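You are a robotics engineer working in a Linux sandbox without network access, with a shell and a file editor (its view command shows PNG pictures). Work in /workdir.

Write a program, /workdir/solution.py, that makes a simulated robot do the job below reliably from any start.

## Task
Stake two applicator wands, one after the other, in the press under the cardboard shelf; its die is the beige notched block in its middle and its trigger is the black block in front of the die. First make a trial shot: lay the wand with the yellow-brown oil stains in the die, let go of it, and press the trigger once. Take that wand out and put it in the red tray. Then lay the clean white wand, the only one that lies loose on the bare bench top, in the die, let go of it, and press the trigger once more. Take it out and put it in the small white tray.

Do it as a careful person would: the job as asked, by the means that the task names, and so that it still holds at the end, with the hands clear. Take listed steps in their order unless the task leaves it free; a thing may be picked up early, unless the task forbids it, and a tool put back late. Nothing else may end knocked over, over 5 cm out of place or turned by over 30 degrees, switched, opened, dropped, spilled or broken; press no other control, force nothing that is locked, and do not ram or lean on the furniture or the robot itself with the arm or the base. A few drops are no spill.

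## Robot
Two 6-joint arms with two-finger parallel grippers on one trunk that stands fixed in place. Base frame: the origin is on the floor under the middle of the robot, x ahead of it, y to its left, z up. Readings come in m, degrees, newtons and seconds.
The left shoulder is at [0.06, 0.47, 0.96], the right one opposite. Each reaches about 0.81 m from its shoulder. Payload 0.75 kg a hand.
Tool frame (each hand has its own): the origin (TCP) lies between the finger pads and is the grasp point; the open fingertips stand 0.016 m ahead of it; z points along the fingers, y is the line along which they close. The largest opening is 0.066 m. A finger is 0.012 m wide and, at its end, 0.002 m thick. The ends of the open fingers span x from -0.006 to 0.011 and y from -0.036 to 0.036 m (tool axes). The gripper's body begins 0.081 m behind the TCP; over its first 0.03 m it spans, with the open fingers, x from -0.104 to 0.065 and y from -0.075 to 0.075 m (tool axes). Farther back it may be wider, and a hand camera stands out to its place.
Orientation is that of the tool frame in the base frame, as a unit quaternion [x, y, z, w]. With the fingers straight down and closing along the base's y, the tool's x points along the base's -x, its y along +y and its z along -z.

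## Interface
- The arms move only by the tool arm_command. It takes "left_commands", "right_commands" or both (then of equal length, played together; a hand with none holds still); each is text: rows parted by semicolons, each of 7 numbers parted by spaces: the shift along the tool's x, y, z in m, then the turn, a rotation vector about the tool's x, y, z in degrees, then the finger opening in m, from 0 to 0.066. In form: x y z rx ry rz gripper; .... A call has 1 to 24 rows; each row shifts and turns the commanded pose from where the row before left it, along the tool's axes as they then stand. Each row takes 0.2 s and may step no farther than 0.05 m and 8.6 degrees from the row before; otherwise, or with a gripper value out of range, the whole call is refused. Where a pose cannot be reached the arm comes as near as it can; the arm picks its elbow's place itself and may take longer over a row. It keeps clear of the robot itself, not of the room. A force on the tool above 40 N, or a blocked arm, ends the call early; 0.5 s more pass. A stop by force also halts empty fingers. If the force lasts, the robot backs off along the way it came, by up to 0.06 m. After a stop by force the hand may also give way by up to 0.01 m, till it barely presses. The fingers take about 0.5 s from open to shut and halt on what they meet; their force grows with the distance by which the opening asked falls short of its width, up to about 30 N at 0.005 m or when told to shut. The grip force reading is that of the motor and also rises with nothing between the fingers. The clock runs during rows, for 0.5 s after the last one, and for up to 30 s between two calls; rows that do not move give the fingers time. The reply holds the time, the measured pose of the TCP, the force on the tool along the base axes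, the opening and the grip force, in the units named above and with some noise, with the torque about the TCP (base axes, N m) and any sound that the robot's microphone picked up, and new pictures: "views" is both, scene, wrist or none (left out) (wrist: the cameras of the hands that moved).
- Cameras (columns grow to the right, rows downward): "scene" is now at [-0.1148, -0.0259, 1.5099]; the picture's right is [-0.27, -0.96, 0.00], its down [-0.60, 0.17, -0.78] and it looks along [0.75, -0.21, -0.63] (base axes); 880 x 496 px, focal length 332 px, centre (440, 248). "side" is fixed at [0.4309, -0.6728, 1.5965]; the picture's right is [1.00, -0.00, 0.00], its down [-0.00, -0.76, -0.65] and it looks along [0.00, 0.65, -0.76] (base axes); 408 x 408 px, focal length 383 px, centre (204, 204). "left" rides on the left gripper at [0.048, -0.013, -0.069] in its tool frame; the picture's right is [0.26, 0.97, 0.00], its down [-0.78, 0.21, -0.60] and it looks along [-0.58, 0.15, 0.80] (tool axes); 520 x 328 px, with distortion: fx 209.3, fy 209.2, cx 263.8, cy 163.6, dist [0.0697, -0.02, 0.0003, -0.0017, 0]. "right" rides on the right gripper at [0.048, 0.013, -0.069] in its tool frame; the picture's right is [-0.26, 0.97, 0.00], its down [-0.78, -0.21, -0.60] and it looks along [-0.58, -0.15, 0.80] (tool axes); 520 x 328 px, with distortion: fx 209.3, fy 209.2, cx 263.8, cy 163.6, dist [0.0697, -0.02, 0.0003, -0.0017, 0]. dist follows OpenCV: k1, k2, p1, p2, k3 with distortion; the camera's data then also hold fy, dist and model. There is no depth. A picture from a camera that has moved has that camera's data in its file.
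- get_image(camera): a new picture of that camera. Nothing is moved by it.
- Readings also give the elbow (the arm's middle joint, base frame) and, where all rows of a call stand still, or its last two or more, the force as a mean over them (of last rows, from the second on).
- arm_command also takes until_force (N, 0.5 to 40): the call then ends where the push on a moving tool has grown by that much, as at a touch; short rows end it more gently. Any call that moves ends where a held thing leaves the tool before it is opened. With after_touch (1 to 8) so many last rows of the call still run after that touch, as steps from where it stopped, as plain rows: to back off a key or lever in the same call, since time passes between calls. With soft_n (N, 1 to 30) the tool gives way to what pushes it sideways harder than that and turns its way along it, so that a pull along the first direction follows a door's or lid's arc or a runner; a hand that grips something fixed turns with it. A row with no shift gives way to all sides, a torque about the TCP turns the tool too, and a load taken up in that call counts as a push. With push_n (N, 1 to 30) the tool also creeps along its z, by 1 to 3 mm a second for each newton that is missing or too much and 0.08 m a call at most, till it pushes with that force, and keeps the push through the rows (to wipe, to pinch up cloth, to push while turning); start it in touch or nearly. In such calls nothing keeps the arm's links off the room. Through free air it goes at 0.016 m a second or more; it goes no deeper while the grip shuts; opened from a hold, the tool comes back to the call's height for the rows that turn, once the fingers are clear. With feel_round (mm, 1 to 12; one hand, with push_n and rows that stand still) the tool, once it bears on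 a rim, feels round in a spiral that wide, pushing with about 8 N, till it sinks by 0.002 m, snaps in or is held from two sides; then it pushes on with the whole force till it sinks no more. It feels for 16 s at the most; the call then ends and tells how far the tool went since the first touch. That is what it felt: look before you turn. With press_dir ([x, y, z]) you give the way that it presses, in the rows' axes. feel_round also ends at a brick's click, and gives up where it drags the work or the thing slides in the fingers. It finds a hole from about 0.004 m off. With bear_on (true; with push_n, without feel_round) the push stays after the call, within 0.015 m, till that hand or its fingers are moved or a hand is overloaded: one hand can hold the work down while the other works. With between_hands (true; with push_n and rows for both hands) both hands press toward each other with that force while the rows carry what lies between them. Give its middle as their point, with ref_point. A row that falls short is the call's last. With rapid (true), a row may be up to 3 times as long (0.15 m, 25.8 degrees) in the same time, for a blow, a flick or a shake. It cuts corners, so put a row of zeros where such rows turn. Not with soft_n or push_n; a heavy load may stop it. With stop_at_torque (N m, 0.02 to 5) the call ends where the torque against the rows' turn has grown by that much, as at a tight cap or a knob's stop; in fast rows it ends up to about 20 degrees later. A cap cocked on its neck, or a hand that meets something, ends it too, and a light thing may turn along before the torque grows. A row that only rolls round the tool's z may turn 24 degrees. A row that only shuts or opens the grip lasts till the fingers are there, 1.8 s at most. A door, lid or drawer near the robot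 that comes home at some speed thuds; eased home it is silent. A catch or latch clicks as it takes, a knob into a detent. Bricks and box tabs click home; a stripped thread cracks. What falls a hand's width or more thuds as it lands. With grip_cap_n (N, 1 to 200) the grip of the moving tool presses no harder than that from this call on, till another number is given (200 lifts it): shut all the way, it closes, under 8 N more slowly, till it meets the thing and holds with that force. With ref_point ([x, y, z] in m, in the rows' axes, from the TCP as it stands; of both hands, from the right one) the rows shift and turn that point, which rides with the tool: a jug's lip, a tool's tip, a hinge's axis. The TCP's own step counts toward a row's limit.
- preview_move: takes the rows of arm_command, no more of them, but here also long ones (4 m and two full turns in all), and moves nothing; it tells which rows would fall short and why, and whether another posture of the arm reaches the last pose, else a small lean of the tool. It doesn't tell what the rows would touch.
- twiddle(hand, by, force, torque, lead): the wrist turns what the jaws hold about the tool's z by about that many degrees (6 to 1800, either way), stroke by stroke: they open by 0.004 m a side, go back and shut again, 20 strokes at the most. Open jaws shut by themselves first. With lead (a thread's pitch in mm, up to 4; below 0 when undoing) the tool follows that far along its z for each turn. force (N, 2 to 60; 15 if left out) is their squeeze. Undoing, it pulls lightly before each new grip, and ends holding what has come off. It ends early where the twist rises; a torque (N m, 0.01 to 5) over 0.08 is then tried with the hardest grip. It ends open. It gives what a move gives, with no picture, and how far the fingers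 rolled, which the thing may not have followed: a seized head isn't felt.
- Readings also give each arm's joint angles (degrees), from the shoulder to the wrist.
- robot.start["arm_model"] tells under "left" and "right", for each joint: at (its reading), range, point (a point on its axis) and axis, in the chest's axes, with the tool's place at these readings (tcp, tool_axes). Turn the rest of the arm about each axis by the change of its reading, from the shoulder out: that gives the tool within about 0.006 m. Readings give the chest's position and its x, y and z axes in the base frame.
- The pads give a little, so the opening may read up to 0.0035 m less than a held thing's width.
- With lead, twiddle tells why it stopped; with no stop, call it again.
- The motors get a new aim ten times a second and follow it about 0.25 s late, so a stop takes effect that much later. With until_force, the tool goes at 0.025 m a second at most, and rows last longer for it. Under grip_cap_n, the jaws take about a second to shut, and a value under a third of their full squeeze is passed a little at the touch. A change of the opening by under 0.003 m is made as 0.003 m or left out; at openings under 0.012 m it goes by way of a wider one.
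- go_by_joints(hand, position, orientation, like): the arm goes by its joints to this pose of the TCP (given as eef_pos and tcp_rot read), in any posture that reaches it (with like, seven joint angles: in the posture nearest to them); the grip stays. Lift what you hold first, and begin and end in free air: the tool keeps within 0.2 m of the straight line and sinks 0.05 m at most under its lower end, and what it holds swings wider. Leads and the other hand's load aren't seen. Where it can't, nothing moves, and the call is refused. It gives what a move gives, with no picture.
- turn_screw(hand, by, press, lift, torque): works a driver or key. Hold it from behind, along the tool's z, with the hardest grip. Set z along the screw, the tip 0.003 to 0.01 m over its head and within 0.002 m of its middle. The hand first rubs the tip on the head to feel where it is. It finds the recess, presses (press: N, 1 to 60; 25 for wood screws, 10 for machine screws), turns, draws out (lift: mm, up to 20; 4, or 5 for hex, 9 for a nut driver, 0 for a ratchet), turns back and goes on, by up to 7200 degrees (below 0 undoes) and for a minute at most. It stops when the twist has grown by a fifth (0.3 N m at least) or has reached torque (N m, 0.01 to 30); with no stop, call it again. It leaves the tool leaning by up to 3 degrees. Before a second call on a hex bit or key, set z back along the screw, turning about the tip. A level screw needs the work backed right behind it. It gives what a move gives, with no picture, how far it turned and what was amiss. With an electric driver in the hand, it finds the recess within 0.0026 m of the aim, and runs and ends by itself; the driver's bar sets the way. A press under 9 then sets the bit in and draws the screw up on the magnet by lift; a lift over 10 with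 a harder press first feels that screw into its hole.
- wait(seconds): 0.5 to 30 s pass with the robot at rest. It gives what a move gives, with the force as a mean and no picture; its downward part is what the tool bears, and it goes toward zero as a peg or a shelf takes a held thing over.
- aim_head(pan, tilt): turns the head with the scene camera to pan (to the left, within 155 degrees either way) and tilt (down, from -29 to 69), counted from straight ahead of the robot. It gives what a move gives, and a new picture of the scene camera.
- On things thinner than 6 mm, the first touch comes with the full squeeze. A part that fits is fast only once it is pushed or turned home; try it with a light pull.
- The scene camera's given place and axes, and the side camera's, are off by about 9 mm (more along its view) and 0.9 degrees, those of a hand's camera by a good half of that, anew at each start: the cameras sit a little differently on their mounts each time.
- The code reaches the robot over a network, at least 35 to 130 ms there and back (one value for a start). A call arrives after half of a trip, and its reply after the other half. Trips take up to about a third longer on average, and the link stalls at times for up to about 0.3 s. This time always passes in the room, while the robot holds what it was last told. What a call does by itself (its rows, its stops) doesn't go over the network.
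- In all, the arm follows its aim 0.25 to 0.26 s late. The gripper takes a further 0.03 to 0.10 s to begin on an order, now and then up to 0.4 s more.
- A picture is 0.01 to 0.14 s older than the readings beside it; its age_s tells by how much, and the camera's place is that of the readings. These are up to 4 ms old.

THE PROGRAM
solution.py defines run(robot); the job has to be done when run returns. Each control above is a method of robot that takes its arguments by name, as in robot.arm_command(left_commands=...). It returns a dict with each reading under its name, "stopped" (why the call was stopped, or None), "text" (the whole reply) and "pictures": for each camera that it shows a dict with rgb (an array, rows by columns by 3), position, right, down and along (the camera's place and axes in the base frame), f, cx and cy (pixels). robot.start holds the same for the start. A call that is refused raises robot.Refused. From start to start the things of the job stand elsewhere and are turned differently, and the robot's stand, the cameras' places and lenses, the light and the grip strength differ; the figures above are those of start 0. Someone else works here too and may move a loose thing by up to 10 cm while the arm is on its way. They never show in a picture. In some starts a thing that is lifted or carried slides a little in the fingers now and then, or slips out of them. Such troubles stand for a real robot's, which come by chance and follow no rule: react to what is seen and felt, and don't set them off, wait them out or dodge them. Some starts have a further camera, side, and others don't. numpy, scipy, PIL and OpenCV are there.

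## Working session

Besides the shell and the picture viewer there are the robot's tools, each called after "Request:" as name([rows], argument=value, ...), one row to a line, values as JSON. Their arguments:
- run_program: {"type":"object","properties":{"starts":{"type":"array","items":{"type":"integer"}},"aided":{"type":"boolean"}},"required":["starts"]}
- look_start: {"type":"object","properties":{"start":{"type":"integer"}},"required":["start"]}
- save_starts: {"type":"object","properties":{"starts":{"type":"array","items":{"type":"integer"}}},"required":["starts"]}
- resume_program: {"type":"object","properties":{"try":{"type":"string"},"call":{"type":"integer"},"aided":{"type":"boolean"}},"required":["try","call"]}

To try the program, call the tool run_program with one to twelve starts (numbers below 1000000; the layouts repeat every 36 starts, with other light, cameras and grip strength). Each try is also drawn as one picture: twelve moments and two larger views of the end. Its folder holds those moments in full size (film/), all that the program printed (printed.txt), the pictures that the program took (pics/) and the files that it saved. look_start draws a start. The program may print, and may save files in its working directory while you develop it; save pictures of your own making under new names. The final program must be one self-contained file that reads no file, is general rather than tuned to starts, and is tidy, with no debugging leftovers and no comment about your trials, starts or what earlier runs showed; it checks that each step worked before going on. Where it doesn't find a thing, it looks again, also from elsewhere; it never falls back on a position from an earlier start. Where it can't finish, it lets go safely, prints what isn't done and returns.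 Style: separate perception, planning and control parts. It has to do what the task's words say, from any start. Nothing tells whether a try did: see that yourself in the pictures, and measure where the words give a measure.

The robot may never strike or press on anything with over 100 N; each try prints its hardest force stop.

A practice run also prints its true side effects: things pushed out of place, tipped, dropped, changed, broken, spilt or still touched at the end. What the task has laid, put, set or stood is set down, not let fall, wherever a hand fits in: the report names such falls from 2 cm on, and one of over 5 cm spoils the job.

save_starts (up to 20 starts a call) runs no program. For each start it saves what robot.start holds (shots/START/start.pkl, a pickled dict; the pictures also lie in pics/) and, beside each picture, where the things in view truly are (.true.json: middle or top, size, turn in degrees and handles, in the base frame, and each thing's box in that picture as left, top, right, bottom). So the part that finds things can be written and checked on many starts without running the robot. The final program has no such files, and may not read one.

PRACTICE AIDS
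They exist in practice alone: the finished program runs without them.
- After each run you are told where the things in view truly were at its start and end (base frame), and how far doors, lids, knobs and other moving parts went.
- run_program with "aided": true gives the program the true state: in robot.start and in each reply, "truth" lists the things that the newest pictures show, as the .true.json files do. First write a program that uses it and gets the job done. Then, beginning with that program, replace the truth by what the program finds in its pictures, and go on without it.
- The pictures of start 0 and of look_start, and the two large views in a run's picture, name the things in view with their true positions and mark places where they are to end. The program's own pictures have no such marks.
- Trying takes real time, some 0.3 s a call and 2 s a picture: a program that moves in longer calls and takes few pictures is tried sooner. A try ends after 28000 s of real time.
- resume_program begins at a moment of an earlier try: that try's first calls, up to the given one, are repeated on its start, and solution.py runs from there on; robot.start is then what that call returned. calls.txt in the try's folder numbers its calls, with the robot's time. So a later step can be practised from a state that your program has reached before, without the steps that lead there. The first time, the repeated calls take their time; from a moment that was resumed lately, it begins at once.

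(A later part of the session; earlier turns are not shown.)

View /workdir/tmp/seq_a.png

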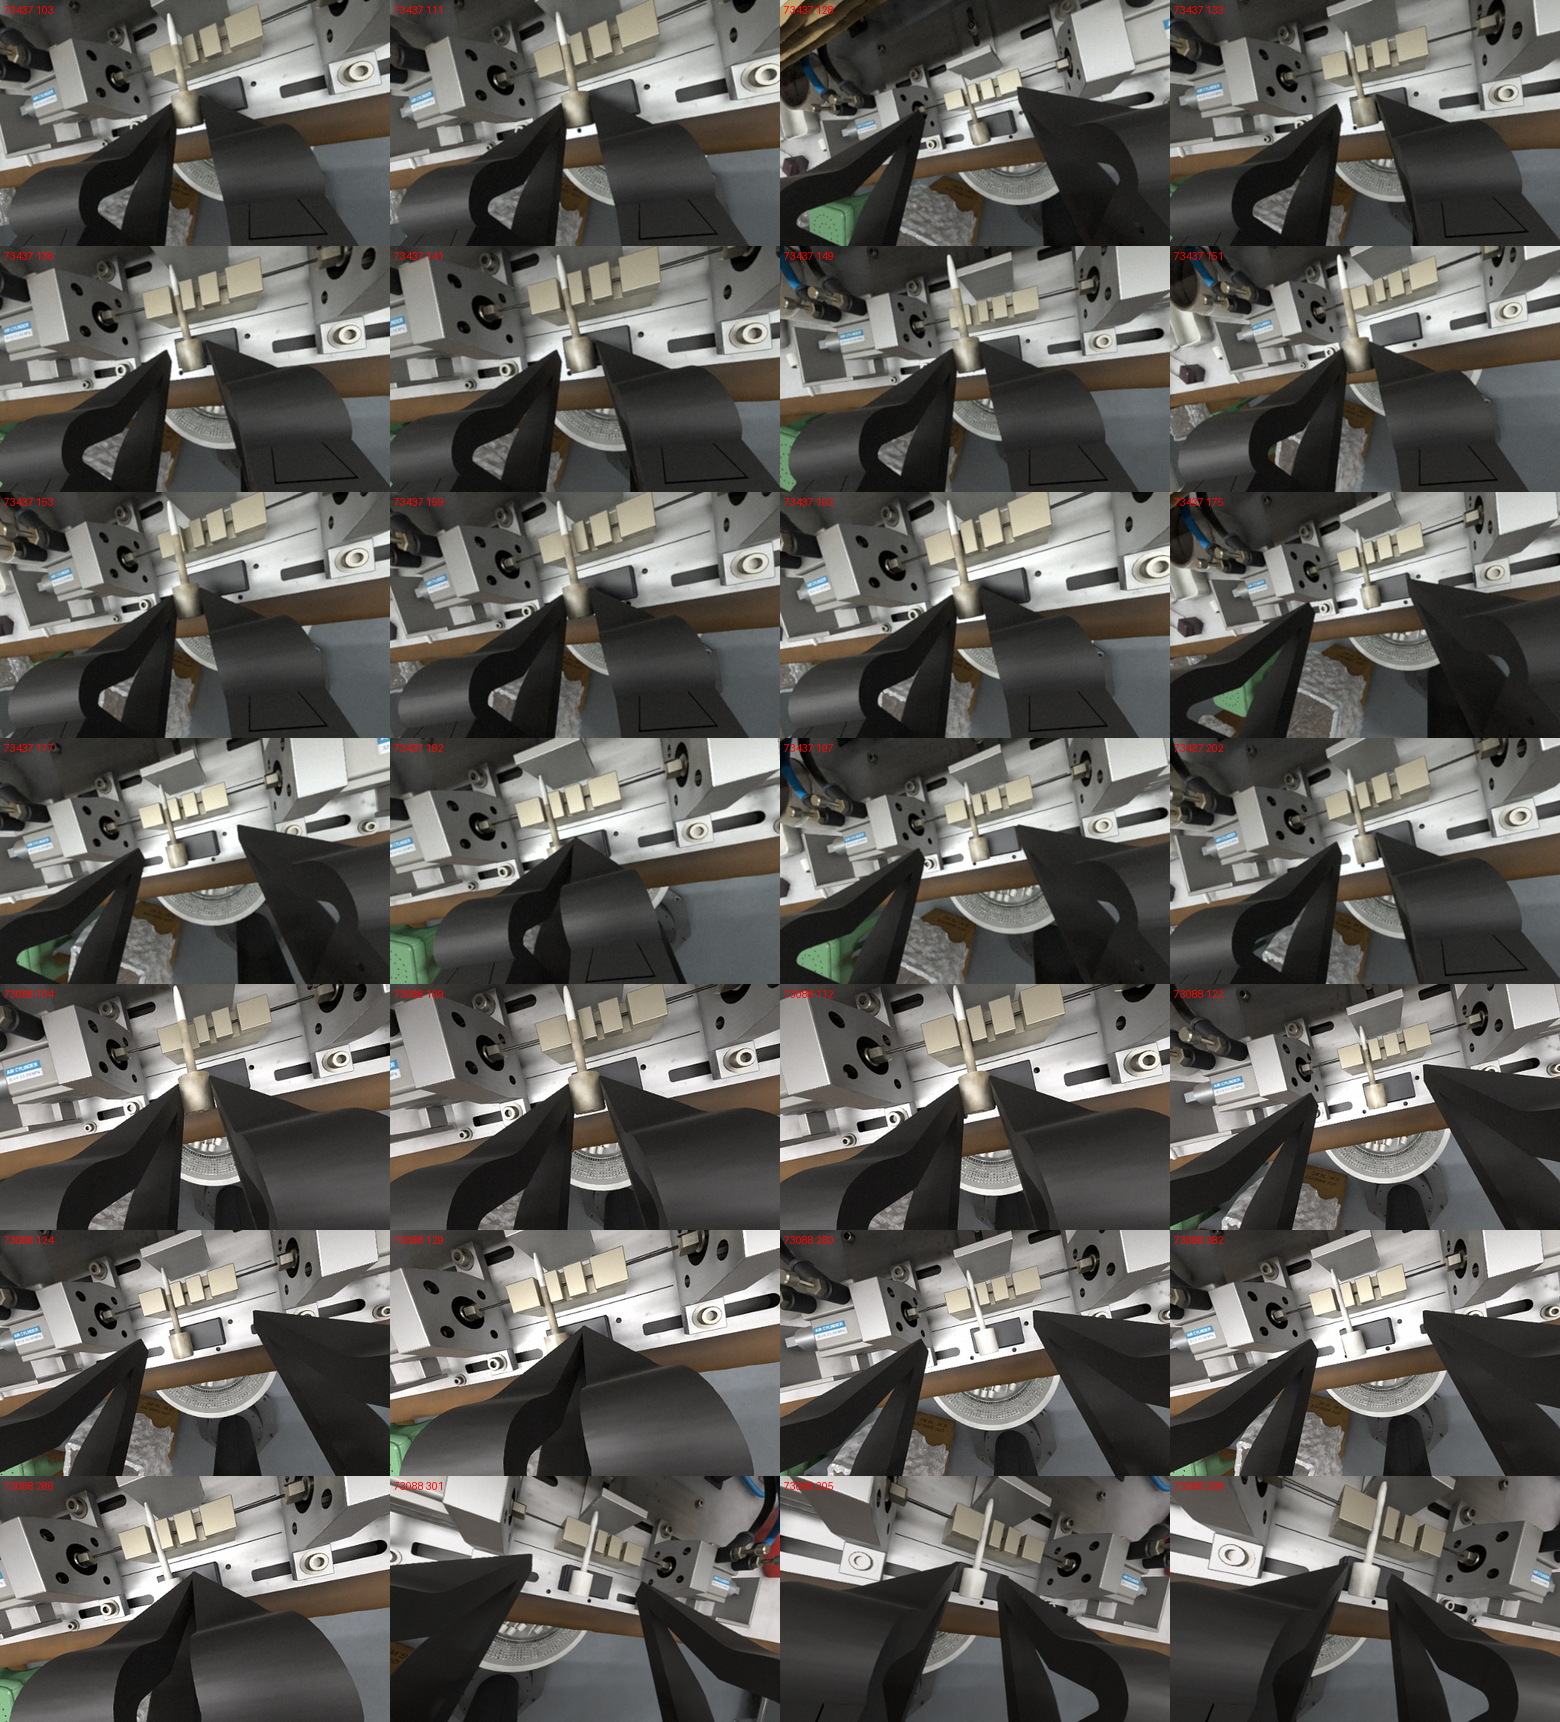

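View /workdir/tmp/seq_b.png

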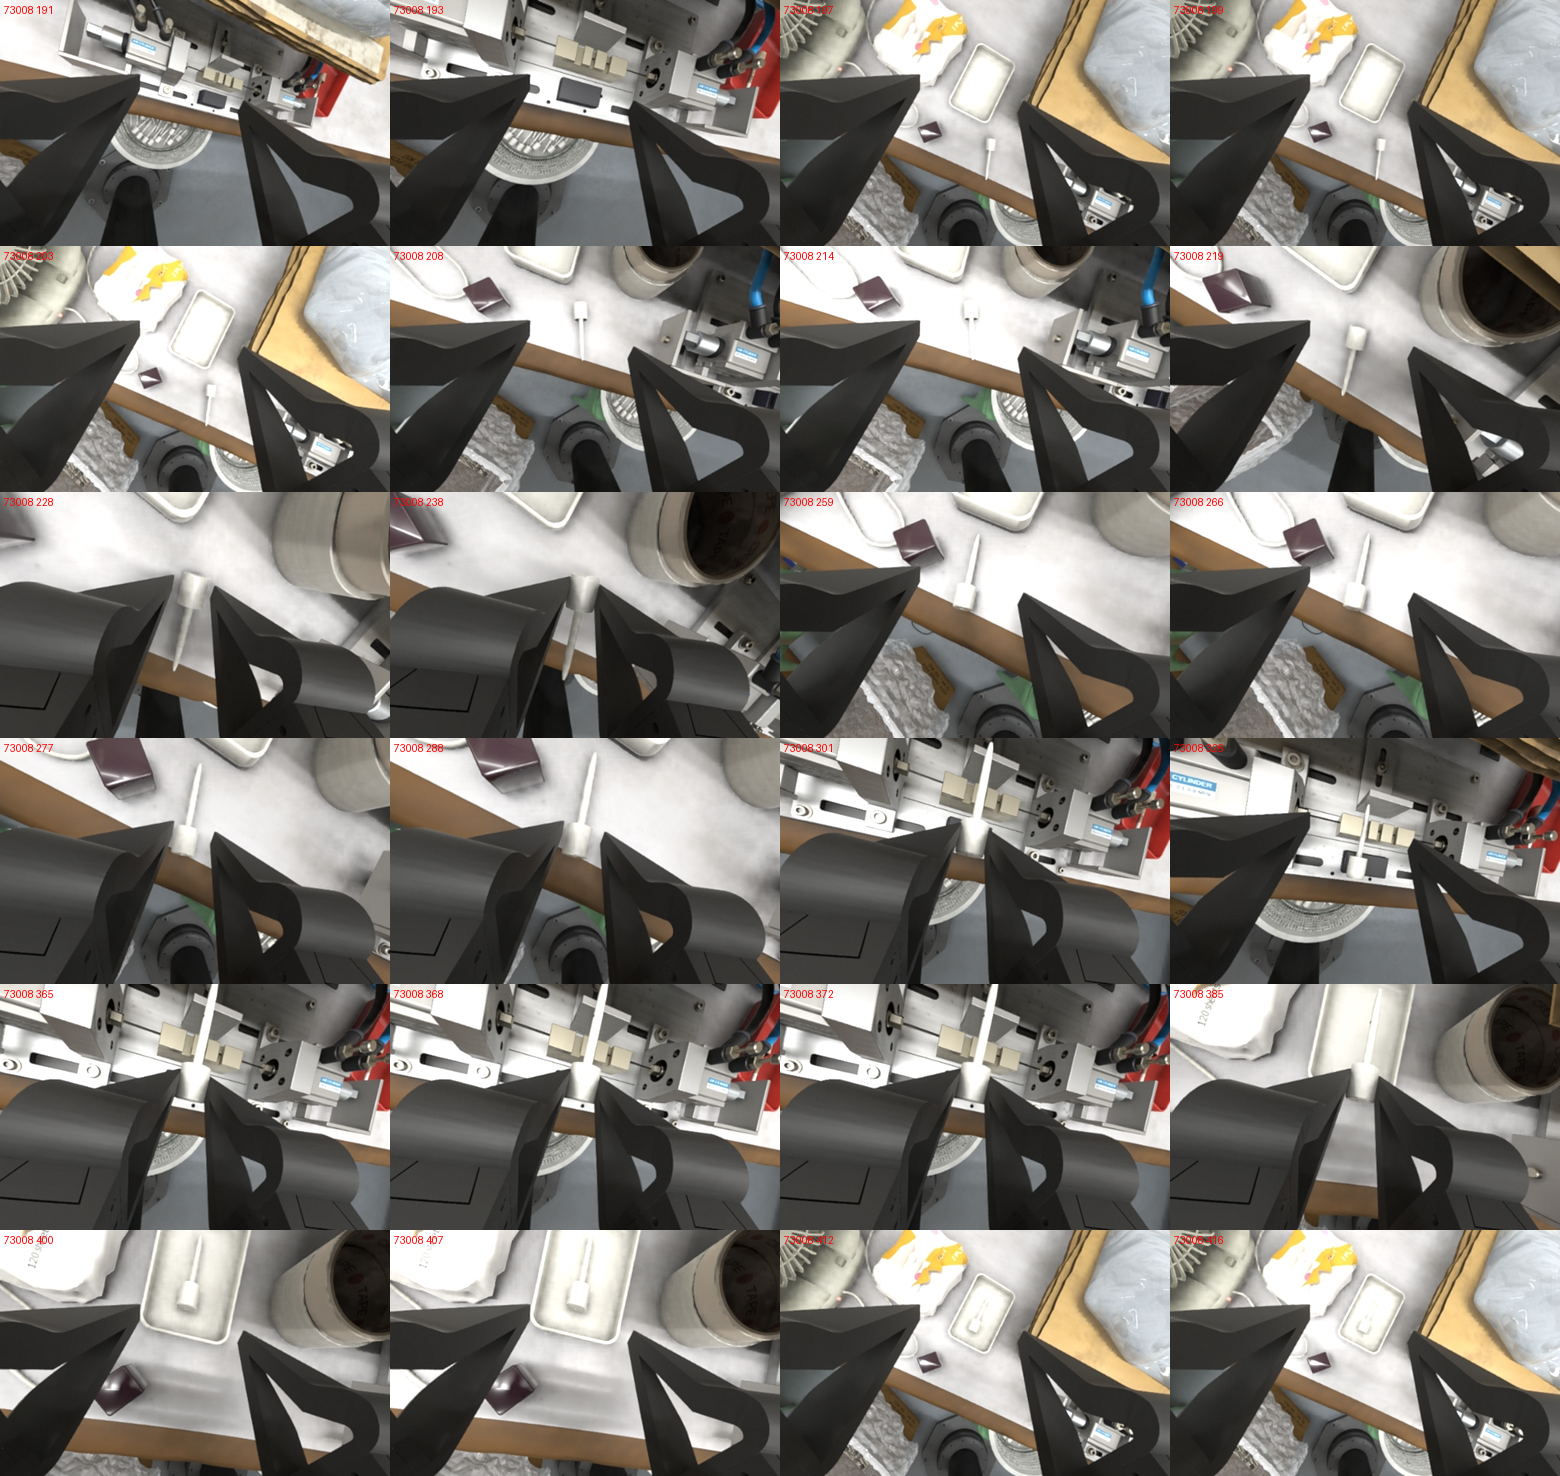

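Request:
run_program(starts=[73477,73514,73552,73591,73630,73669,73710,73750,73789,73828,73866,73906])

```text
start 73477: the program ran to its end; ended at 506 s after 296 calls; force stops 0; side effects: none; picture: runs/061_start73477/film.png
truly, at the start (base frame, m): oil-stained wand middle [0.465, -0.347, 0.759], turned 0.0 degrees; middle press die top [0.485, -0.043, 0.787], turned -90.0 degrees; middle press trigger middle [0.474, -0.055, 0.785], slid to -0.0 (shut 0.0, open 0.003); reject tray middle [0.658, -0.48, 0.767], turned -9.0 degrees; applicator wand middle [0.494, 0.266, 0.759], turned -71.0 degrees; weighing tray middle [0.6, 0.335, 0.76], turned 0.0 degrees; flocked tip middle [0.465, -0.382, 0.759], turned 0.0 degrees; staking pin middle [0.511, 0.011, 0.796], slid to -0.0 (shut 0.0, open 0.006); flocked tip middle [0.461, 0.255, 0.759], turned -71.0 degrees; masking tape roll middle [0.604, 0.208, 0.803], turned -20.0 degrees; wand stem middle [0.696, 0.119, 0.905], turned 128.0 degrees; wide tape roll middle [0.603, 0.206, 0.772], turned -70.0 degrees; wand stem middle [0.708, 0.07, 0.905], turned 118.0 degrees; wand stem middle [0.694, 0.095, 0.905], turned -72.0 degrees; wand stem middle [0.696, 0.002, 0.905], turned 146.0 degrees; square bottle cap middle [0.485, 0.377, 0.763], turned -42.0 degrees
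truly, at the end (base frame, m): middle press die top [0.485, -0.043, 0.787], turned -90.0 degrees; middle press trigger middle [0.474, -0.055, 0.785], slid to -0.0 (shut 0.0, open 0.003); reject tray middle [0.658, -0.48, 0.767], turned -9.0 degrees; applicator wand middle [0.59, 0.347, 0.762], turned 106.0 degrees; weighing tray middle [0.6, 0.335, 0.76], turned 0.0 degrees; square bottle cap middle [0.485, 0.377, 0.763], turned -42.0 degrees; masking tape roll middle [0.604, 0.208, 0.803], turned -20.0 degrees; wide tape roll middle [0.603, 0.206, 0.772], turned -70.0 degrees; staking pin middle [0.511, 0.011, 0.796], slid to -0.0 (shut 0.0, open 0.006); flocked tip middle [0.625, 0.346, 0.758], turned 105.0 degrees; fan head middle [0.542, 0.572, 0.878], turned to -0.0 degrees (shut 0.0, open 45.0); wand stem middle [0.696, 0.119, 0.905], turned 128.0 degrees; fan rotor middle [0.542, 0.578, 0.88], turned to 0.0 degrees (shut 0.0, open 360.0); tissue pack middle [0.617, 0.452, 0.767], turned -8.0 degrees; wand stem middle [0.694, 0.095, 0.905], turned -72.0 degrees; wand stem middle [0.708, 0.07, 0.905], turned 118.0 degrees
truly, parts that move: middle press trigger slides from 0 (shut) to 3 (open) mm: -0 at the start, -0 to 3 on the way, -0 at the end; staking pin slides from 0 (shut) to 6 (open) mm: -0 at the start, -0 to 4.9 on the way, -0 at the end; fan head turns from 0 (shut) to 45 (open) degrees: -0 at the start, -0 to -0 on the way, -0 at the end; fan rotor turns from 0 (shut) to 360 (open) degrees: 0 at the start, 0 to 0 on the way, 0 at the end; middle press air lever turns from 90 (shut) to 0 (open) degrees: 0 at the start, 0 to 0 on the way, 0 at the end; fan switch slides from 0 (shut) to 12 (open) mm: 0 at the start, 0 to 0 on the way, 0 at the end
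both wands are staked and in their trays

start 73514: the program ran to its end; ended at 598 s after 328 calls; force stops 0; side effects: none; picture: runs/061_start73514/film.png
truly, at the start (base frame, m): oil-stained wand middle [0.515, -0.347, 0.759], turned 0.0 degrees; middle press die top [0.535, -0.043, 0.787], turned -90.0 degrees; middle press trigger middle [0.524, -0.055, 0.785], slid to -0.0 (shut 0.0, open 0.003); reject tray middle [0.647, -0.484, 0.767], turned 63.0 degrees; applicator wand middle [0.545, 0.266, 0.759], turned -71.0 degrees; weighing tray middle [0.65, 0.335, 0.76], turned 0.0 degrees; staking pin middle [0.561, -0.122, 0.796], slid to -0.0 (shut 0.0, open 0.006); flocked tip middle [0.511, 0.255, 0.759], turned -71.0 degrees; masking tape roll middle [0.654, 0.208, 0.803], turned -20.0 degrees; square bottle cap middle [0.535, 0.377, 0.763], turned -42.0 degrees; wide tape roll middle [0.653, 0.206, 0.772], turned -70.0 degrees; wand stem middle [0.746, 0.119, 0.905], turned 128.0 degrees; wand stem middle [0.758, 0.069, 0.905], turned 118.0 degrees; wand stem middle [0.746, 0.002, 0.905], turned 146.0 degrees; wand stem middle [0.744, 0.095, 0.905], turned -72.0 degrees
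truly, at the end (base frame, m): oil-stained wand middle [0.644, -0.517, 0.763], turned -153.0 degrees; middle press die top [0.535, -0.043, 0.787], turned -90.0 degrees; middle press trigger middle [0.524, -0.055, 0.785], slid to -0.0 (shut 0.0, open 0.003); reject tray middle [0.647, -0.484, 0.767], turned 63.0 degrees; applicator wand middle [0.638, 0.342, 0.762], turned 111.0 degrees; weighing tray middle [0.65, 0.335, 0.76], turned 0.0 degrees; square bottle cap middle [0.535, 0.377, 0.763], turned -42.0 degrees; masking tape roll middle [0.654, 0.208, 0.803], turned -20.0 degrees; wide tape roll middle [0.653, 0.206, 0.772], turned -70.0 degrees; staking pin middle [0.561, 0.011, 0.796], slid to -0.0 (shut 0.0, open 0.006); flocked tip middle [0.673, 0.344, 0.758], turned 111.0 degrees; wand stem middle [0.746, 0.119, 0.905], turned 128.0 degrees; fan head middle [0.592, 0.572, 0.878], turned to -0.0 degrees (shut 0.0, open 45.0); fan rotor middle [0.592, 0.578, 0.88], turned to 0.0 degrees (shut 0.0, open 360.0); tissue pack middle [0.667, 0.452, 0.767], turned -8.0 degrees; wand stem middle [0.744, 0.095, 0.905], turned -72.0 degrees
truly, parts that move: middle press trigger slides from 0 (shut) to 3 (open) mm: -0 at the start, -0 to 3 on the way, -0 at the end; staking pin slides from 0 (shut) to 6 (open) mm: -0 at the start, -0 to 6 on the way, -0 at the end; fan head turns from 0 (shut) to 45 (open) degrees: -0 at the start, -0 to -0 on the way, -0 at the end; fan rotor turns from 0 (shut) to 360 (open) degrees: 0 at the start, 0 to 0 on the way, 0 at the end; middle press air lever turns from 90 (shut) to 0 (open) degrees: 0 at the start, 0 to 0 on the way, 0 at the end; fan switch slides from 0 (shut) to 12 (open) mm: 0 at the start, 0 to 0 on the way,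 0 at the end
both wands are staked and in their trays

start 73552: the program ran to its end; ended at 501 s after 293 calls; force stops 0; side effects: none; picture: runs/061_start73552/film.png
truly, at the start (base frame, m): oil-stained wand middle [0.465, -0.247, 0.759], turned 0.0 degrees; middle press die top [0.485, 0.057, 0.787], turned -90.0 degrees; middle press trigger middle [0.474, 0.045, 0.785], slid to -0.0 (shut 0.0, open 0.003); reject tray middle [0.584, -0.36, 0.767], turned -56.0 degrees; applicator wand middle [0.494, 0.366, 0.759], turned -71.0 degrees; weighing tray middle [0.622, 0.421, 0.76], turned 180.0 degrees; staking pin middle [0.511, 0.111, 0.796], slid to -0.0 (shut 0.0, open 0.006); staking pin middle [0.511, -0.022, 0.796], slid to -0.0 (shut 0.0, open 0.006); wand stem middle [0.696, 0.102, 0.905], turned 146.0 degrees; wand stem middle [0.696, 0.219, 0.905], turned 128.0 degrees; wand stem middle [0.708, 0.17, 0.905], turned 118.0 degrees; masking tape roll middle [0.604, 0.308, 0.803], turned -20.0 degrees; wand stem middle [0.694, 0.195, 0.905], turned -72.0 degrees; wand stem middle [0.721, 0.101, 0.905], turned 178.0 degrees; wide tape roll middle [0.603, 0.306, 0.772], turned -70.0 degrees; plastic bag middle [0.731, 0.111, 0.912]
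truly, at the end (base frame, m): oil-stained wand middle [0.592, -0.358, 0.762], turned 65.0 degrees; middle press die top [0.485, 0.057, 0.787], turned -90.0 degrees; middle press trigger middle [0.474, 0.045, 0.785], slid to -0.0 (shut 0.0, open 0.003); reject tray middle [0.584, -0.36, 0.767], turned -56.0 degrees; applicator wand middle [0.623, 0.415, 0.762], turned 74.0 degrees; weighing tray middle [0.622, 0.421, 0.76], turned 179.0 degrees; square bottle cap middle [0.485, 0.477, 0.763], turned -42.0 degrees; masking tape roll middle [0.604, 0.308, 0.803], turned -20.0 degrees; wide tape roll middle [0.603, 0.306, 0.772], turned -70.0 degrees; staking pin middle [0.511, 0.111, 0.796], slid to -0.0 (shut 0.0, open 0.006); wand stem middle [0.696, 0.219, 0.905], turned 128.0 degrees; fan head middle [0.542, 0.672, 0.878], turned to -0.0 degrees (shut 0.0, open 45.0); fan rotor middle [0.542, 0.678, 0.88], turned to 0.0 degrees (shut 0.0, open 360.0); flocked tip middle [0.657, 0.405, 0.758], turned 74.0 degrees; wand stem middle [0.694, 0.195, 0.905], turned -72.0 degrees; tissue pack middle [0.617, 0.552, 0.767], turned -8.0 degrees
truly, parts that move: middle press trigger slides from 0 (shut) to 3 (open) mm: -0 at the start, -0 to 3 on the way, -0 at the end; staking pin slides from 0 (shut) to 6 (open) mm: -0 at the start, -0 to 4.9 on the way, -0 at the end; fan head turns from 0 (shut) to 45 (open) degrees: -0 at the start, -0 to -0 on the way, -0 at the end; fan rotor turns from 0 (shut) to 360 (open) degrees: 0 at the start, 0 to 0 on the way, 0 at the end; middle press air lever turns from 90 (shut) to 0 (open) degrees: 0 at the start, 0 to 0 on the way, 0 at the end; fan switch slides from 0 (shut) to 12 (open) mm: 0 at the start, 0 to 0 on the way, 0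 at the end
both wands are staked and in their trays

start 73591: the program ran to its end; ended at 552 s after 329 calls; force stops 0; side effects: none; picture: runs/061_start73591/film.png
truly, at the start (base frame, m): oil-stained wand middle [0.465, -0.347, 0.759], turned 0.0 degrees; middle press die top [0.485, -0.043, 0.787], turned -90.0 degrees; middle press trigger middle [0.474, -0.055, 0.785], slid to -0.0 (shut 0.0, open 0.003); reject tray middle [0.612, -0.391, 0.767], turned 72.0 degrees; applicator wand middle [0.494, 0.266, 0.759], turned -71.0 degrees; weighing tray middle [0.6, 0.335, 0.76], turned 0.0 degrees; staking pin middle [0.511, -0.122, 0.796], slid to -0.0 (shut 0.0, open 0.006); flocked tip middle [0.461, 0.255, 0.759], turned -71.0 degrees; masking tape roll middle [0.604, 0.208, 0.803], turned -20.0 degrees; wand stem middle [0.696, 0.119, 0.905], turned 128.0 degrees; wide tape roll middle [0.603, 0.206, 0.772], turned -70.0 degrees; wand stem middle [0.708, 0.07, 0.905], turned 118.0 degrees; wand stem middle [0.694, 0.095, 0.905], turned -72.0 degrees; wand stem middle [0.696, 0.002, 0.905], turned 146.0 degrees; square bottle cap middle [0.485, 0.377, 0.763], turned -42.0 degrees; wand stem middle [0.721, 0.001, 0.905], turned 178.0 degrees
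truly, at the end (base frame, m): oil-stained wand middle [0.616, -0.388, 0.763], turned -21.0 degrees; middle press die top [0.485, -0.043, 0.787], turned -90.0 degrees; middle press trigger middle [0.474, -0.055, 0.785], slid to -0.0 (shut 0.0, open 0.003); reject tray middle [0.612, -0.391, 0.767], turned 72.0 degrees; applicator wand middle [0.59, 0.349, 0.762], turned -108.0 degrees; weighing tray middle [0.6, 0.335, 0.76], turned 0.0 degrees; square bottle cap middle [0.485, 0.377, 0.763], turned -42.0 degrees; masking tape roll middle [0.604, 0.208, 0.803], turned -20.0 degrees; wide tape roll middle [0.603, 0.206, 0.772], turned -70.0 degrees; staking pin middle [0.511, 0.011, 0.796], slid to -0.0 (shut 0.0, open 0.006); flocked tip middle [0.625, 0.35, 0.758], turned -108.0 degrees; wand stem middle [0.696, 0.119, 0.905], turned 128.0 degrees; fan head middle [0.542, 0.572, 0.878], turned to -0.0 degrees (shut 0.0, open 45.0); fan rotor middle [0.542, 0.578, 0.88], turned to 0.0 degrees (shut 0.0, open 360.0); tissue pack middle [0.617, 0.452, 0.767], turned -8.0 degrees; wand stem middle [0.694, 0.095, 0.905], turned -72.0 degrees
truly, parts that move: middle press trigger slides from 0 (shut) to 3 (open) mm: -0 at the start, -0 to 3 on the way, -0 at the end; staking pin slides from 0 (shut) to 6 (open) mm: -0 at the start, -0 to 4.9 on the way, -0 at the end; fan head turns from 0 (shut) to 45 (open) degrees: -0 at the start, -0 to -0 on the way, -0 at the end; fan rotor turns from 0 (shut) to 360 (open) degrees: 0 at the start, 0 to 0 on the way, 0 at the end; middle press air lever turns from 90 (shut) to 0 (open) degrees: 0 at the start, 0 to 0 on the way, 0 at the end; fan switch slides from 0 (shut) to 12 (open) mm: 0 at the start, 0 to 0 on the way,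 0 at the end
both wands are staked and in their trays

start 73630: the program ran to its end; ended at 534 s after 316 calls; force stops 0; side effects: none; picture: runs/061_start73630/film.png
truly, at the start (base frame, m): oil-stained wand middle [0.465, -0.347, 0.759], turned 0.0 degrees; middle press die top [0.485, -0.043, 0.787], turned -90.0 degrees; middle press trigger middle [0.474, -0.055, 0.785], slid to -0.0 (shut 0.0, open 0.003); reject tray middle [0.563, -0.43, 0.767], turned 98.0 degrees; applicator wand middle [0.495, 0.266, 0.759], turned -71.0 degrees; weighing tray middle [0.6, 0.335, 0.76], turned 0.0 degrees; flocked tip middle [0.461, 0.255, 0.759], turned -71.0 degrees; masking tape roll middle [0.604, 0.208, 0.803], turned -20.0 degrees; staking pin middle [0.511, -0.122, 0.796], slid to -0.0 (shut 0.0, open 0.006); wide tape roll middle [0.603, 0.206, 0.772], turned -70.0 degrees; square bottle cap middle [0.485, 0.377, 0.763], turned -42.0 degrees; wand stem middle [0.696, 0.119, 0.905], turned 128.0 degrees; wand stem middle [0.708, 0.069, 0.905], turned 118.0 degrees; wand stem middle [0.694, 0.095, 0.905], turned -72.0 degrees; wand stem middle [0.696, 0.002, 0.905], turned 146.0 degrees; wand stem middle [0.721, 0.001, 0.905], turned 178.0 degrees
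truly, at the end (base frame, m): oil-stained wand middle [0.562, -0.437, 0.763], turned -122.0 degrees; middle press die top [0.485, -0.043, 0.787], turned -90.0 degrees; middle press trigger middle [0.474, -0.055, 0.785], slid to -0.0 (shut 0.0, open 0.003); reject tray middle [0.563, -0.43, 0.767], turned 98.0 degrees; applicator wand middle [0.588, 0.353, 0.762], turned 114.0 degrees; weighing tray middle [0.6, 0.335, 0.76], turned 0.0 degrees; square bottle cap middle [0.485, 0.377, 0.763], turned -42.0 degrees; masking tape roll middle [0.604, 0.208, 0.803], turned -20.0 degrees; wide tape roll middle [0.603, 0.206, 0.772], turned -70.0 degrees; staking pin middle [0.511, 0.011, 0.796], slid to -0.0 (shut 0.0, open 0.006); flocked tip middle [0.623, 0.356, 0.758], turned 114.0 degrees; wand stem middle [0.696, 0.119, 0.905], turned 128.0 degrees; fan head middle [0.542, 0.572, 0.878], turned to -0.0 degrees (shut 0.0, open 45.0); fan rotor middle [0.542, 0.578, 0.88], turned to 0.0 degrees (shut 0.0, open 360.0); tissue pack middle [0.617, 0.452, 0.767], turned -8.0 degrees; wand stem middle [0.694, 0.095, 0.905], turned -72.0 degrees
truly, parts that move: middle press trigger slides from 0 (shut) to 3 (open) mm: -0 at the start, -0 to 3 on the way, -0 at the end; staking pin slides from 0 (shut) to 6 (open) mm: -0 at the start, -0 to 4.9 on the way, -0 at the end; fan head turns from 0 (shut) to 45 (open) degrees: -0 at the start, -0 to -0 on the way, -0 at the end; fan rotor turns from 0 (shut) to 360 (open) degrees: 0 at the start, 0 to 0 on the way, 0 at the end; middle press air lever turns from 90 (shut) to 0 (open) degrees: 0 at the start, 0 to 0 on the way, 0 at the end; fan switch slides from 0 (shut) to 12 (open) mm: 0 at the start, 0 to 0 on the way,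 0 at the end
both wands are staked and in their trays

start 73669: the program ran to its end; ended at 616 s after 356 calls; force stops 0; side effects: none; picture: runs/061_start73669/film.png
truly, at the start (base frame, m): oil-stained wand middle [0.515, -0.397, 0.759], turned 0.0 degrees; middle press die top [0.535, -0.093, 0.787], turned -90.0 degrees; middle press trigger middle [0.524, -0.105, 0.785], slid to -0.0 (shut 0.0, open 0.003); reject tray middle [0.627, -0.394, 0.767], turned -1.0 degrees; applicator wand middle [0.544, 0.216, 0.759], turned -71.0 degrees; weighing tray middle [0.65, 0.285, 0.76], turned 0.0 degrees; flocked tip middle [0.511, 0.205, 0.759], turned -71.0 degrees; staking pin middle [0.561, -0.039, 0.796], slid to -0.0 (shut 0.0, open 0.006); square bottle cap middle [0.535, 0.327, 0.763], turned -42.0 degrees; masking tape roll middle [0.654, 0.158, 0.803], turned -20.0 degrees; wide tape roll middle [0.653, 0.156, 0.772], turned -70.0 degrees; staking pin middle [0.561, -0.172, 0.796], slid to -0.0 (shut 0.0, open 0.006); wand stem middle [0.746, 0.069, 0.905], turned 128.0 degrees; wand stem middle [0.758, 0.02, 0.905], turned 118.0 degrees; wand stem middle [0.744, 0.045, 0.905], turned -72.0 degrees
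truly, at the end (base frame, m): oil-stained wand middle [0.618, -0.404, 0.762], turned 107.0 degrees; middle press die top [0.535, -0.093, 0.787], turned -90.0 degrees; middle press trigger middle [0.524, -0.105, 0.785], slid to -0.0 (shut 0.0, open 0.003); reject tray middle [0.627, -0.394, 0.767], turned -1.0 degrees; applicator wand middle [0.642, 0.253, 0.763], turned 82.0 degrees; weighing tray middle [0.655, 0.255, 0.76], turned -1.0 degrees; square bottle cap middle [0.535, 0.327, 0.763], turned -42.0 degrees; masking tape roll middle [0.654, 0.158, 0.803], turned -20.0 degrees; staking pin middle [0.561, -0.172, 0.796], slid to -0.0 (shut 0.0, open 0.006); wide tape roll middle [0.653, 0.156, 0.772], turned -70.0 degrees; staking pin middle [0.561, -0.039, 0.796], slid to -0.0 (shut 0.0, open 0.006); flocked tip middle [0.676, 0.248, 0.763], turned 82.0 degrees; wand stem middle [0.746, 0.069, 0.905], turned 128.0 degrees; fan head middle [0.592, 0.522, 0.878], turned to -0.0 degrees (shut 0.0, open 45.0); fan rotor middle [0.592, 0.528, 0.88], turned to 0.0 degrees (shut 0.0, open 360.0); tissue pack middle [0.667, 0.402, 0.767], turned -8.0 degrees
truly, parts that move: middle press trigger slides from 0 (shut) to 3 (open) mm: -0 at the start, -0 to 3 on the way, -0 at the end; staking pin slides from 0 (shut) to 6 (open) mm: -0 at the start, -0 to 4.9 on the way, -0 at the end; fan head turns from 0 (shut) to 45 (open) degrees: -0 at the start, -0 to -0 on the way, -0 at the end; fan rotor turns from 0 (shut) to 360 (open) degrees: 0 at the start, 0 to 0 on the way, 0 at the end; middle press air lever turns from 90 (shut) to 0 (open) degrees: 0 at the start, 0 to 0 on the way, 0 at the end; fan switch slides from 0 (shut) to 12 (open) mm: 0 at the start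, 0 to 0 on the way, 0 at the end
both wands are staked and in their trays

start 73710: the program ran to its end; ended at 543 s after 320 calls; force stops 0; side effects: none; picture: runs/061_start73710/film.png
truly, at the start (base frame, m): oil-stained wand middle [0.465, -0.297, 0.759], turned 0.0 degrees; middle press die top [0.485, 0.007, 0.787], turned -90.0 degrees; middle press trigger middle [0.474, -0.005, 0.785], slid to -0.0 (shut 0.0, open 0.003); reject tray middle [0.569, -0.415, 0.767], turned -70.0 degrees; applicator wand middle [0.495, 0.316, 0.759], turned -71.0 degrees; weighing tray middle [0.6, 0.372, 0.76], turned -179.0 degrees; staking pin middle [0.511, 0.061, 0.796], slid to -0.0 (shut 0.0, open 0.006); flocked tip middle [0.465, -0.332, 0.759], turned 0.0 degrees; wand stem middle [0.696, 0.169, 0.905], turned 128.0 degrees; masking tape roll middle [0.604, 0.258, 0.803], turned -20.0 degrees; wand stem middle [0.708, 0.119, 0.905], turned 118.0 degrees; wand stem middle [0.696, 0.052, 0.905], turned 146.0 degrees; wand stem middle [0.694, 0.145, 0.905], turned -72.0 degrees; wide tape roll middle [0.603, 0.256, 0.772], turned -70.0 degrees; wand stem middle [0.721, 0.051, 0.905], turned 178.0 degrees; plastic bag middle [0.731, 0.061, 0.912]
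truly, at the end (base frame, m): oil-stained wand middle [0.572, -0.407, 0.763], turned 49.0 degrees; middle press die top [0.485, 0.007, 0.787], turned -90.0 degrees; middle press trigger middle [0.474, -0.005, 0.785], slid to -0.0 (shut 0.0, open 0.003); reject tray middle [0.569, -0.415, 0.767], turned -70.0 degrees; applicator wand middle [0.587, 0.368, 0.763], turned -107.0 degrees; weighing tray middle [0.6, 0.372, 0.76], turned -179.0 degrees; square bottle cap middle [0.485, 0.427, 0.763], turned -42.0 degrees; masking tape roll middle [0.604, 0.258, 0.803], turned -20.0 degrees; wide tape roll middle [0.603, 0.256, 0.772], turned -70.0 degrees; staking pin middle [0.511, 0.061, 0.796], slid to -0.0 (shut 0.0, open 0.006); flocked tip middle [0.621, 0.357, 0.763], turned -105.0 degrees; wand stem middle [0.696, 0.169, 0.905], turned 128.0 degrees; fan head middle [0.542, 0.622, 0.878], turned to -0.0 degrees (shut 0.0, open 45.0); fan rotor middle [0.542, 0.628, 0.88], turned to 0.0 degrees (shut 0.0, open 360.0); wand stem middle [0.694, 0.145, 0.905], turned -72.0 degrees; tissue pack middle [0.617, 0.502, 0.767], turned -8.0 degrees
truly, parts that move: middle press trigger slides from 0 (shut) to 3 (open) mm: -0 at the start, -0 to 3 on the way, -0 at the end; staking pin slides from 0 (shut) to 6 (open) mm: -0 at the start, -0 to 4.9 on the way, -0 at the end; fan head turns from 0 (shut) to 45 (open) degrees: -0 at the start, -0 to -0 on the way, -0 at the end; fan rotor turns from 0 (shut) to 360 (open) degrees: 0 at the start, 0 to 0 on the way, 0 at the end; middle press air lever turns from 90 (shut) to 0 (open) degrees: 0 at the start, 0 to 0 on the way, 0 at the end; fan switch slides from 0 (shut) to 12 (open) mm: 0 at the start, 0 to 0 on the way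, 0 at the end
both wands are staked and in their trays

start 73750: the program ran to its end; ended at 599 s after 321 calls; force stops 0; side effects: none; picture: runs/061_start73750/film.png
truly, at the start (base frame, m): oil-stained wand middle [0.515, -0.347, 0.759], turned 0.0 degrees; middle press die top [0.535, -0.043, 0.787], turned -90.0 degrees; middle press trigger middle [0.524, -0.055, 0.785], slid to -0.0 (shut 0.0, open 0.003); reject tray middle [0.609, -0.352, 0.767], turned -77.0 degrees; applicator wand middle [0.545, 0.266, 0.759], turned -71.0 degrees; weighing tray middle [0.65, 0.335, 0.76], turned 0.0 degrees; staking pin middle [0.561, -0.122, 0.796], slid to -0.0 (shut 0.0, open 0.006); staking pin middle [0.561, 0.011, 0.796], slid to -0.0 (shut 0.0, open 0.006); wand stem middle [0.746, 0.002, 0.905], turned 146.0 degrees
truly, at the end (base frame, m): oil-stained wand middle [0.626, -0.348, 0.762], turned -17.0 degrees; middle press die top [0.535, -0.043, 0.787], turned -90.0 degrees; middle press trigger middle [0.524, -0.055, 0.785], slid to -0.0 (shut 0.0, open 0.003); reject tray middle [0.609, -0.352, 0.767], turned -77.0 degrees; applicator wand middle [0.644, 0.326, 0.762], turned 68.0 degrees; weighing tray middle [0.65, 0.335, 0.76], turned 0.0 degrees; square bottle cap middle [0.535, 0.377, 0.763], turned -42.0 degrees; masking tape roll middle [0.654, 0.208, 0.803], turned -20.0 degrees; wide tape roll middle [0.653, 0.206, 0.772], turned -70.0 degrees; staking pin middle [0.561, 0.011, 0.796], slid to -0.0 (shut 0.0, open 0.006); flocked tip middle [0.676, 0.311, 0.758], turned 69.0 degrees; wand stem middle [0.746, 0.119, 0.905], turned 128.0 degrees; fan head middle [0.592, 0.572, 0.878], turned to -0.0 degrees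 (shut 0.0, open 45.0); fan rotor middle [0.592, 0.578, 0.88], turned to 0.0 degrees (shut 0.0, open 360.0); tissue pack middle [0.667, 0.452, 0.767], turned -8.0 degrees; wand stem middle [0.744, 0.095, 0.905], turned -72.0 degrees
truly, parts that move: middle press trigger slides from 0 (shut) to 3 (open) mm: -0 at the start, -0 to 3 on the way, -0 at the end; staking pin slides from 0 (shut) to 6 (open) mm: -0 at the start, -0 to 4.9 on the way, -0 at the end; fan head turns from 0 (shut) to 45 (open) degrees: -0 at the start, -0 to -0 on the way, -0 at the end; fan rotor turns from 0 (shut) to 360 (open) degrees: 0 at the start, 0 to 0 on the way, 0 at the end; middle press air lever turns from 90 (shut) to 0 (open) degrees: 0 at the start, 0 to 0 on the way, 0 at the end; fan switch slides from 0 (shut) to 12 (open) mm: 0 at the start, 0 to 0 on the way, 0 at the end; stapler arm turns from 0 (shut) to 9 (open) degrees: -0 at the start, -0 to -0 on the way, -0 at the end
both wands are staked and in their trays

start 73789: the program ran to its end; ended at 520 s after 307 calls; force stops 0; side effects: none; picture: runs/061_start73789/film.png
truly, at the start (base frame, m): oil-stained wand middle [0.465, -0.347, 0.759], turned 0.0 degrees; middle press die top [0.485, -0.043, 0.787], turned -90.0 degrees; middle press trigger middle [0.474, -0.055, 0.785], slid to -0.0 (shut 0.0, open 0.003); reject tray middle [0.663, -0.481, 0.767], turned -86.0 degrees; applicator wand middle [0.495, 0.266, 0.759], turned -71.0 degrees; weighing tray middle [0.6, 0.335, 0.76], turned 0.0 degrees; staking pin middle [0.511, 0.011, 0.796], slid to -0.0 (shut 0.0, open 0.006); staking pin middle [0.511, -0.122, 0.796], slid to -0.0 (shut 0.0, open 0.006); flocked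 tip middle [0.461, 0.255, 0.759], turned -71.0 degrees; masking tape roll middle [0.604, 0.208, 0.803], turned -20.0 degrees; wand stem middle [0.696, 0.119, 0.905], turned 128.0 degrees; wand stem middle [0.708, 0.069, 0.905], turned 118.0 degrees; wide tape roll middle [0.603, 0.206, 0.772], turned -70.0 degrees; wand stem middle [0.696, 0.002, 0.905], turned 146.0 degrees; wand stem middle [0.694, 0.095, 0.905], turned -72.0 degrees; wand stem middle [0.721, 0.001, 0.905], turned 178.0 degrees
truly, at the end (base frame, m): oil-stained wand middle [0.661, -0.456, 0.762], turned 72.0 degrees; middle press die top [0.485, -0.043, 0.787], turned -90.0 degrees; middle press trigger middle [0.474, -0.055, 0.785], slid to -0.0 (shut 0.0, open 0.003); reject tray middle [0.663, -0.481, 0.767], turned -86.0 degrees; applicator wand middle [0.593, 0.327, 0.762], turned 86.0 degrees; weighing tray middle [0.6, 0.335, 0.76], turned 0.0 degrees; square bottle cap middle [0.485, 0.377, 0.763], turned -42.0 degrees; masking tape roll middle [0.604, 0.208, 0.803], turned -20.0 degrees; staking pin middle [0.511, -0.122, 0.796], slid to -0.0 (shut 0.0, open 0.006); wide tape roll middle [0.603, 0.206, 0.772], turned -70.0 degrees; staking pin middle [0.511, 0.011, 0.796], slid to -0.0 (shut 0.0, open 0.006); flocked tip middle [0.628, 0.324, 0.758], turned 86.0 degrees; fan head middle [0.542, 0.572, 0.878], turned to -0.0 degrees (shut 0.0, open 45.0); wand stem middle [0.696, 0.119, 0.905], turned 128.0 degrees; fan rotor middle [0.542, 0.578, 0.88], turned to 0.0 degrees (shut 0.0, open 360.0); tissue pack middle [0.617, 0.452, 0.767], turned -8.0 degrees
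truly, parts that move: middle press trigger slides from 0 (shut) to 3 (open) mm: -0 at the start, -0 to 3 on the way, -0 at the end; staking pin slides from 0 (shut) to 6 (open) mm: -0 at the start, -0 to 5.2 on the way, -0 at the end; fan head turns from 0 (shut) to 45 (open) degrees: -0 at the start, -0 to -0 on the way, -0 at the end; fan rotor turns from 0 (shut) to 360 (open) degrees: 0 at the start, 0 to 0 on the way, 0 at the end; middle press air lever turns from 90 (shut) to 0 (open) degrees: 0 at the start, 0 to 0 on the way, 0 at the end; fan switch slides from 0 (shut) to 12 (open) mm: 0 at the start, 0 to 0 on the way, 0 at the end
not done: stake the clean wand with one shot (2 heard)

start 73828: the program ran to its end; ended at 534 s after 303 calls; force stops 0; side effects: none; picture: runs/061_start73828/film.png
truly, at the start (base frame, m): oil-stained wand middle [0.465, -0.297, 0.759], turned 0.0 degrees; middle press die top [0.485, 0.007, 0.787], turned -90.0 degrees; middle press trigger middle [0.474, -0.005, 0.785], slid to -0.0 (shut 0.0, open 0.003); reject tray middle [0.574, -0.428, 0.767], turned 9.0 degrees; applicator wand middle [0.494, 0.316, 0.759], turned -71.0 degrees; weighing tray middle [0.652, 0.375, 0.76], turned -6.0 degrees; flocked tip middle [0.461, 0.305, 0.759], turned -71.0 degrees; staking pin middle [0.511, -0.072, 0.796], slid to -0.0 (shut 0.0, open 0.006); masking tape roll middle [0.604, 0.258, 0.803], turned -20.0 degrees; wand stem middle [0.696, 0.169, 0.905], turned 128.0 degrees; wide tape roll middle [0.603, 0.256, 0.772], turned -70.0 degrees; wand stem middle [0.708, 0.12, 0.905], turned 118.0 degrees; wand stem middle [0.694, 0.145, 0.905], turned -72.0 degrees; square bottle cap middle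 [0.485, 0.427, 0.763], turned -42.0 degrees; wand stem middle [0.696, 0.052, 0.905], turned 146.0 degrees; wand stem middle [0.752, 0.097, 0.905], turned 86.0 degrees
truly, at the end (base frame, m): oil-stained wand middle [0.575, -0.436, 0.762], turned 108.0 degrees; middle press die top [0.485, 0.007, 0.787], turned -90.0 degrees; middle press trigger middle [0.474, -0.005, 0.785], slid to -0.0 (shut 0.0, open 0.003); reject tray middle [0.575, -0.428, 0.767], turned 9.0 degrees; applicator wand middle [0.634, 0.354, 0.763], turned 75.0 degrees; weighing tray middle [0.652, 0.375, 0.76], turned -6.0 degrees; square bottle cap middle [0.485, 0.427, 0.763], turned -42.0 degrees; masking tape roll middle [0.604, 0.258, 0.803], turned -20.0 degrees; wide tape roll middle [0.603, 0.256, 0.772], turned -70.0 degrees; staking pin middle [0.511, 0.061, 0.796], slid to -0.0 (shut 0.0, open 0.006); wand stem middle [0.696, 0.169, 0.905], turned 128.0 degrees; fan head middle [0.542, 0.622, 0.878], turned to -0.0 degrees (shut 0.0, open 45.0); fan rotor middle [0.542, 0.628, 0.88], turned to 0.0 degrees (shut 0.0, open 360.0); flocked tip middle [0.667, 0.344, 0.763], turned 74.0 degrees; tissue pack middle [0.617, 0.502, 0.767], turned -8.0 degrees; wand stem middle [0.694, 0.145, 0.905], turned -72.0 degrees
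truly, parts that move: middle press trigger slides from 0 (shut) to 3 (open) mm: -0 at the start, -0 to 3 on the way, -0 at the end; staking pin slides from 0 (shut) to 6 (open) mm: -0 at the start, -0 to 5 on the way, -0 at the end; fan head turns from 0 (shut) to 45 (open) degrees: -0 at the start, -0 to -0 on the way, -0 at the end; fan rotor turns from 0 (shut) to 360 (open) degrees: 0 at the start, 0 to 0 on the way, 0 at the end; middle press air lever turns from 90 (shut) to 0 (open) degrees: 0 at the start, 0 to 0 on the way, 0 at the end; fan switch slides from 0 (shut) to 12 (open) mm: 0 at the start, 0 to 0 on the way, 0 at the end; stapler arm turns from 0 (shut) to 9 (open) degrees: -0 at the start, -0 to -0 on the way, -0 at the end
both wands are staked and in their trays

start 73866: the program ran to its end; ended at 559 s after 320 calls; force stops 0; side effects: none; picture: runs/061_start73866/film.png
truly, at the start (base frame, m): oil-stained wand middle [0.515, -0.347, 0.759], turned 0.0 degrees; middle press die top [0.535, -0.043, 0.787], turned -90.0 degrees; middle press trigger middle [0.524, -0.055, 0.785], slid to -0.0 (shut 0.0, open 0.003); reject tray middle [0.619, -0.45, 0.767], turned 80.0 degrees; applicator wand middle [0.544, 0.266, 0.759], turned -71.0 degrees; weighing tray middle [0.65, 0.335, 0.76], turned 0.0 degrees; staking pin middle [0.561, 0.011, 0.796], slid to -0.0 (shut 0.0, open 0.006); staking pin middle [0.561, -0.122, 0.796], slid to -0.0 (shut 0.0, open 0.006)
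truly, at the end (base frame, m): oil-stained wand middle [0.628, -0.426, 0.763], turned -145.0 degrees; middle press die top [0.535, -0.043, 0.787], turned -90.0 degrees; middle press trigger middle [0.524, -0.055, 0.785], slid to -0.0 (shut 0.0, open 0.003); reject tray middle [0.619, -0.45, 0.767], turned 80.0 degrees; applicator wand middle [0.643, 0.321, 0.762], turned 98.0 degrees; weighing tray middle [0.65, 0.335, 0.76], turned 0.0 degrees; square bottle cap middle [0.535, 0.377, 0.763], turned -42.0 degrees; masking tape roll middle [0.654, 0.208, 0.803], turned -20.0 degrees; wide tape roll middle [0.653, 0.206, 0.772], turned -70.0 degrees; staking pin middle [0.561, 0.011, 0.796], slid to -0.0 (shut 0.0, open 0.006); flocked tip middle [0.678, 0.315, 0.758], turned 99.0 degrees; wand stem middle [0.746, 0.119, 0.905], turned 128.0 degrees; fan head middle [0.592, 0.572, 0.878], turned to -0.0 degrees (shut 0.0, open 45.0); fan rotor middle [0.592, 0.578, 0.88], turned to 0.0 degrees (shut 0.0, open 360.0); tissue pack middle [0.667, 0.452, 0.767], turned -8.0 degrees; wand stem middle [0.744, 0.095, 0.905], turned -72.0 degrees
truly, parts that move: middle press trigger slides from 0 (shut) to 3 (open) mm: -0 at the start, -0 to 3 on the way, -0 at the end; staking pin slides from 0 (shut) to 6 (open) mm: -0 at the start, -0 to 4.9 on the way, -0 at the end; fan head turns from 0 (shut) to 45 (open) degrees: -0 at the start, -0 to -0 on the way, -0 at the end; fan rotor turns from 0 (shut) to 360 (open) degrees: 0 at the start, 0 to 0 on the way, 0 at the end; middle press air lever turns from 90 (shut) to 0 (open) degrees: 0 at the start, 0 to 0 on the way, 0 at the end; fan switch slides from 0 (shut) to 12 (open) mm: 0 at the start, 0 to 0 on the way, 0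 at the end
both wands are staked and in their trays

start 73906: the program ran to its end; ended at 565 s after 311 calls; force stops 0; side effects: none; picture: runs/061_start73906/film.png
truly, at the start (base frame, m): oil-stained wand middle [0.465, -0.347, 0.759], turned 0.0 degrees; middle press die top [0.485, -0.043, 0.787], turned -90.0 degrees; middle press trigger middle [0.474, -0.055, 0.785], slid to -0.0 (shut 0.0, open 0.003); reject tray middle [0.607, -0.369, 0.767], turned 119.0 degrees; applicator wand middle [0.495, 0.266, 0.759], turned -71.0 degrees; weighing tray middle [0.618, 0.334, 0.76], turned 3.0 degrees; staking pin middle [0.511, -0.122, 0.796], slid to -0.0 (shut 0.0, open 0.006); flocked tip middle [0.461, 0.255, 0.759], turned -71.0 degrees; masking tape roll middle [0.604, 0.208, 0.803], turned -20.0 degrees; wand stem middle [0.696, 0.119, 0.905], turned 128.0 degrees
truly, at the end (base frame, m): oil-stained wand middle [0.616, -0.363, 0.762], turned -173.0 degrees; middle press die top [0.485, -0.043, 0.787], turned -90.0 degrees; middle press trigger middle [0.474, -0.055, 0.785], slid to -0.0 (shut 0.0, open 0.003); reject tray middle [0.607, -0.369, 0.767], turned 119.0 degrees; applicator wand middle [0.606, 0.31, 0.762], turned 62.0 degrees; weighing tray middle [0.618, 0.334, 0.76], turned 3.0 degrees; square bottle cap middle [0.485, 0.377, 0.763], turned -42.0 degrees; masking tape roll middle [0.604, 0.208, 0.803], turned -20.0 degrees; wide tape roll middle [0.603, 0.206, 0.772], turned -70.0 degrees; staking pin middle [0.511, 0.011, 0.796], slid to -0.0 (shut 0.0, open 0.006); wand stem middle [0.696, 0.119, 0.905], turned 128.0 degrees; flocked tip middle [0.64, 0.304, 0.758], turned 57.0 degrees; fan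 head middle [0.542, 0.572, 0.878], turned to -0.0 degrees (shut 0.0, open 45.0); fan rotor middle [0.542, 0.578, 0.88], turned to 0.0 degrees (shut 0.0, open 360.0); tissue pack middle [0.617, 0.452, 0.767], turned -8.0 degrees; wand stem middle [0.694, 0.095, 0.905], turned -72.0 degrees
truly, parts that move: middle press trigger slides from 0 (shut) to 3 (open) mm: -0 at the start, -0 to 3 on the way, -0 at the end; staking pin slides from 0 (shut) to 6 (open) mm: -0 at the start, -0 to 4.9 on the way, -0 at the end; fan head turns from 0 (shut) to 45 (open) degrees: -0 at the start, -0 to -0 on the way, -0 at the end; fan rotor turns from 0 (shut) to 360 (open) degrees: 0 at the start, 0 to 0 on the way, 0 at the end; middle press air lever turns from 90 (shut) to 0 (open) degrees: 0 at the start, 0 to 0 on the way, 0 at the end; fan switch slides from 0 (shut) to 12 (open) mm: 0 at the start, 0 to 0 on the way, 0 at the end
both wands are staked and in their trays
```

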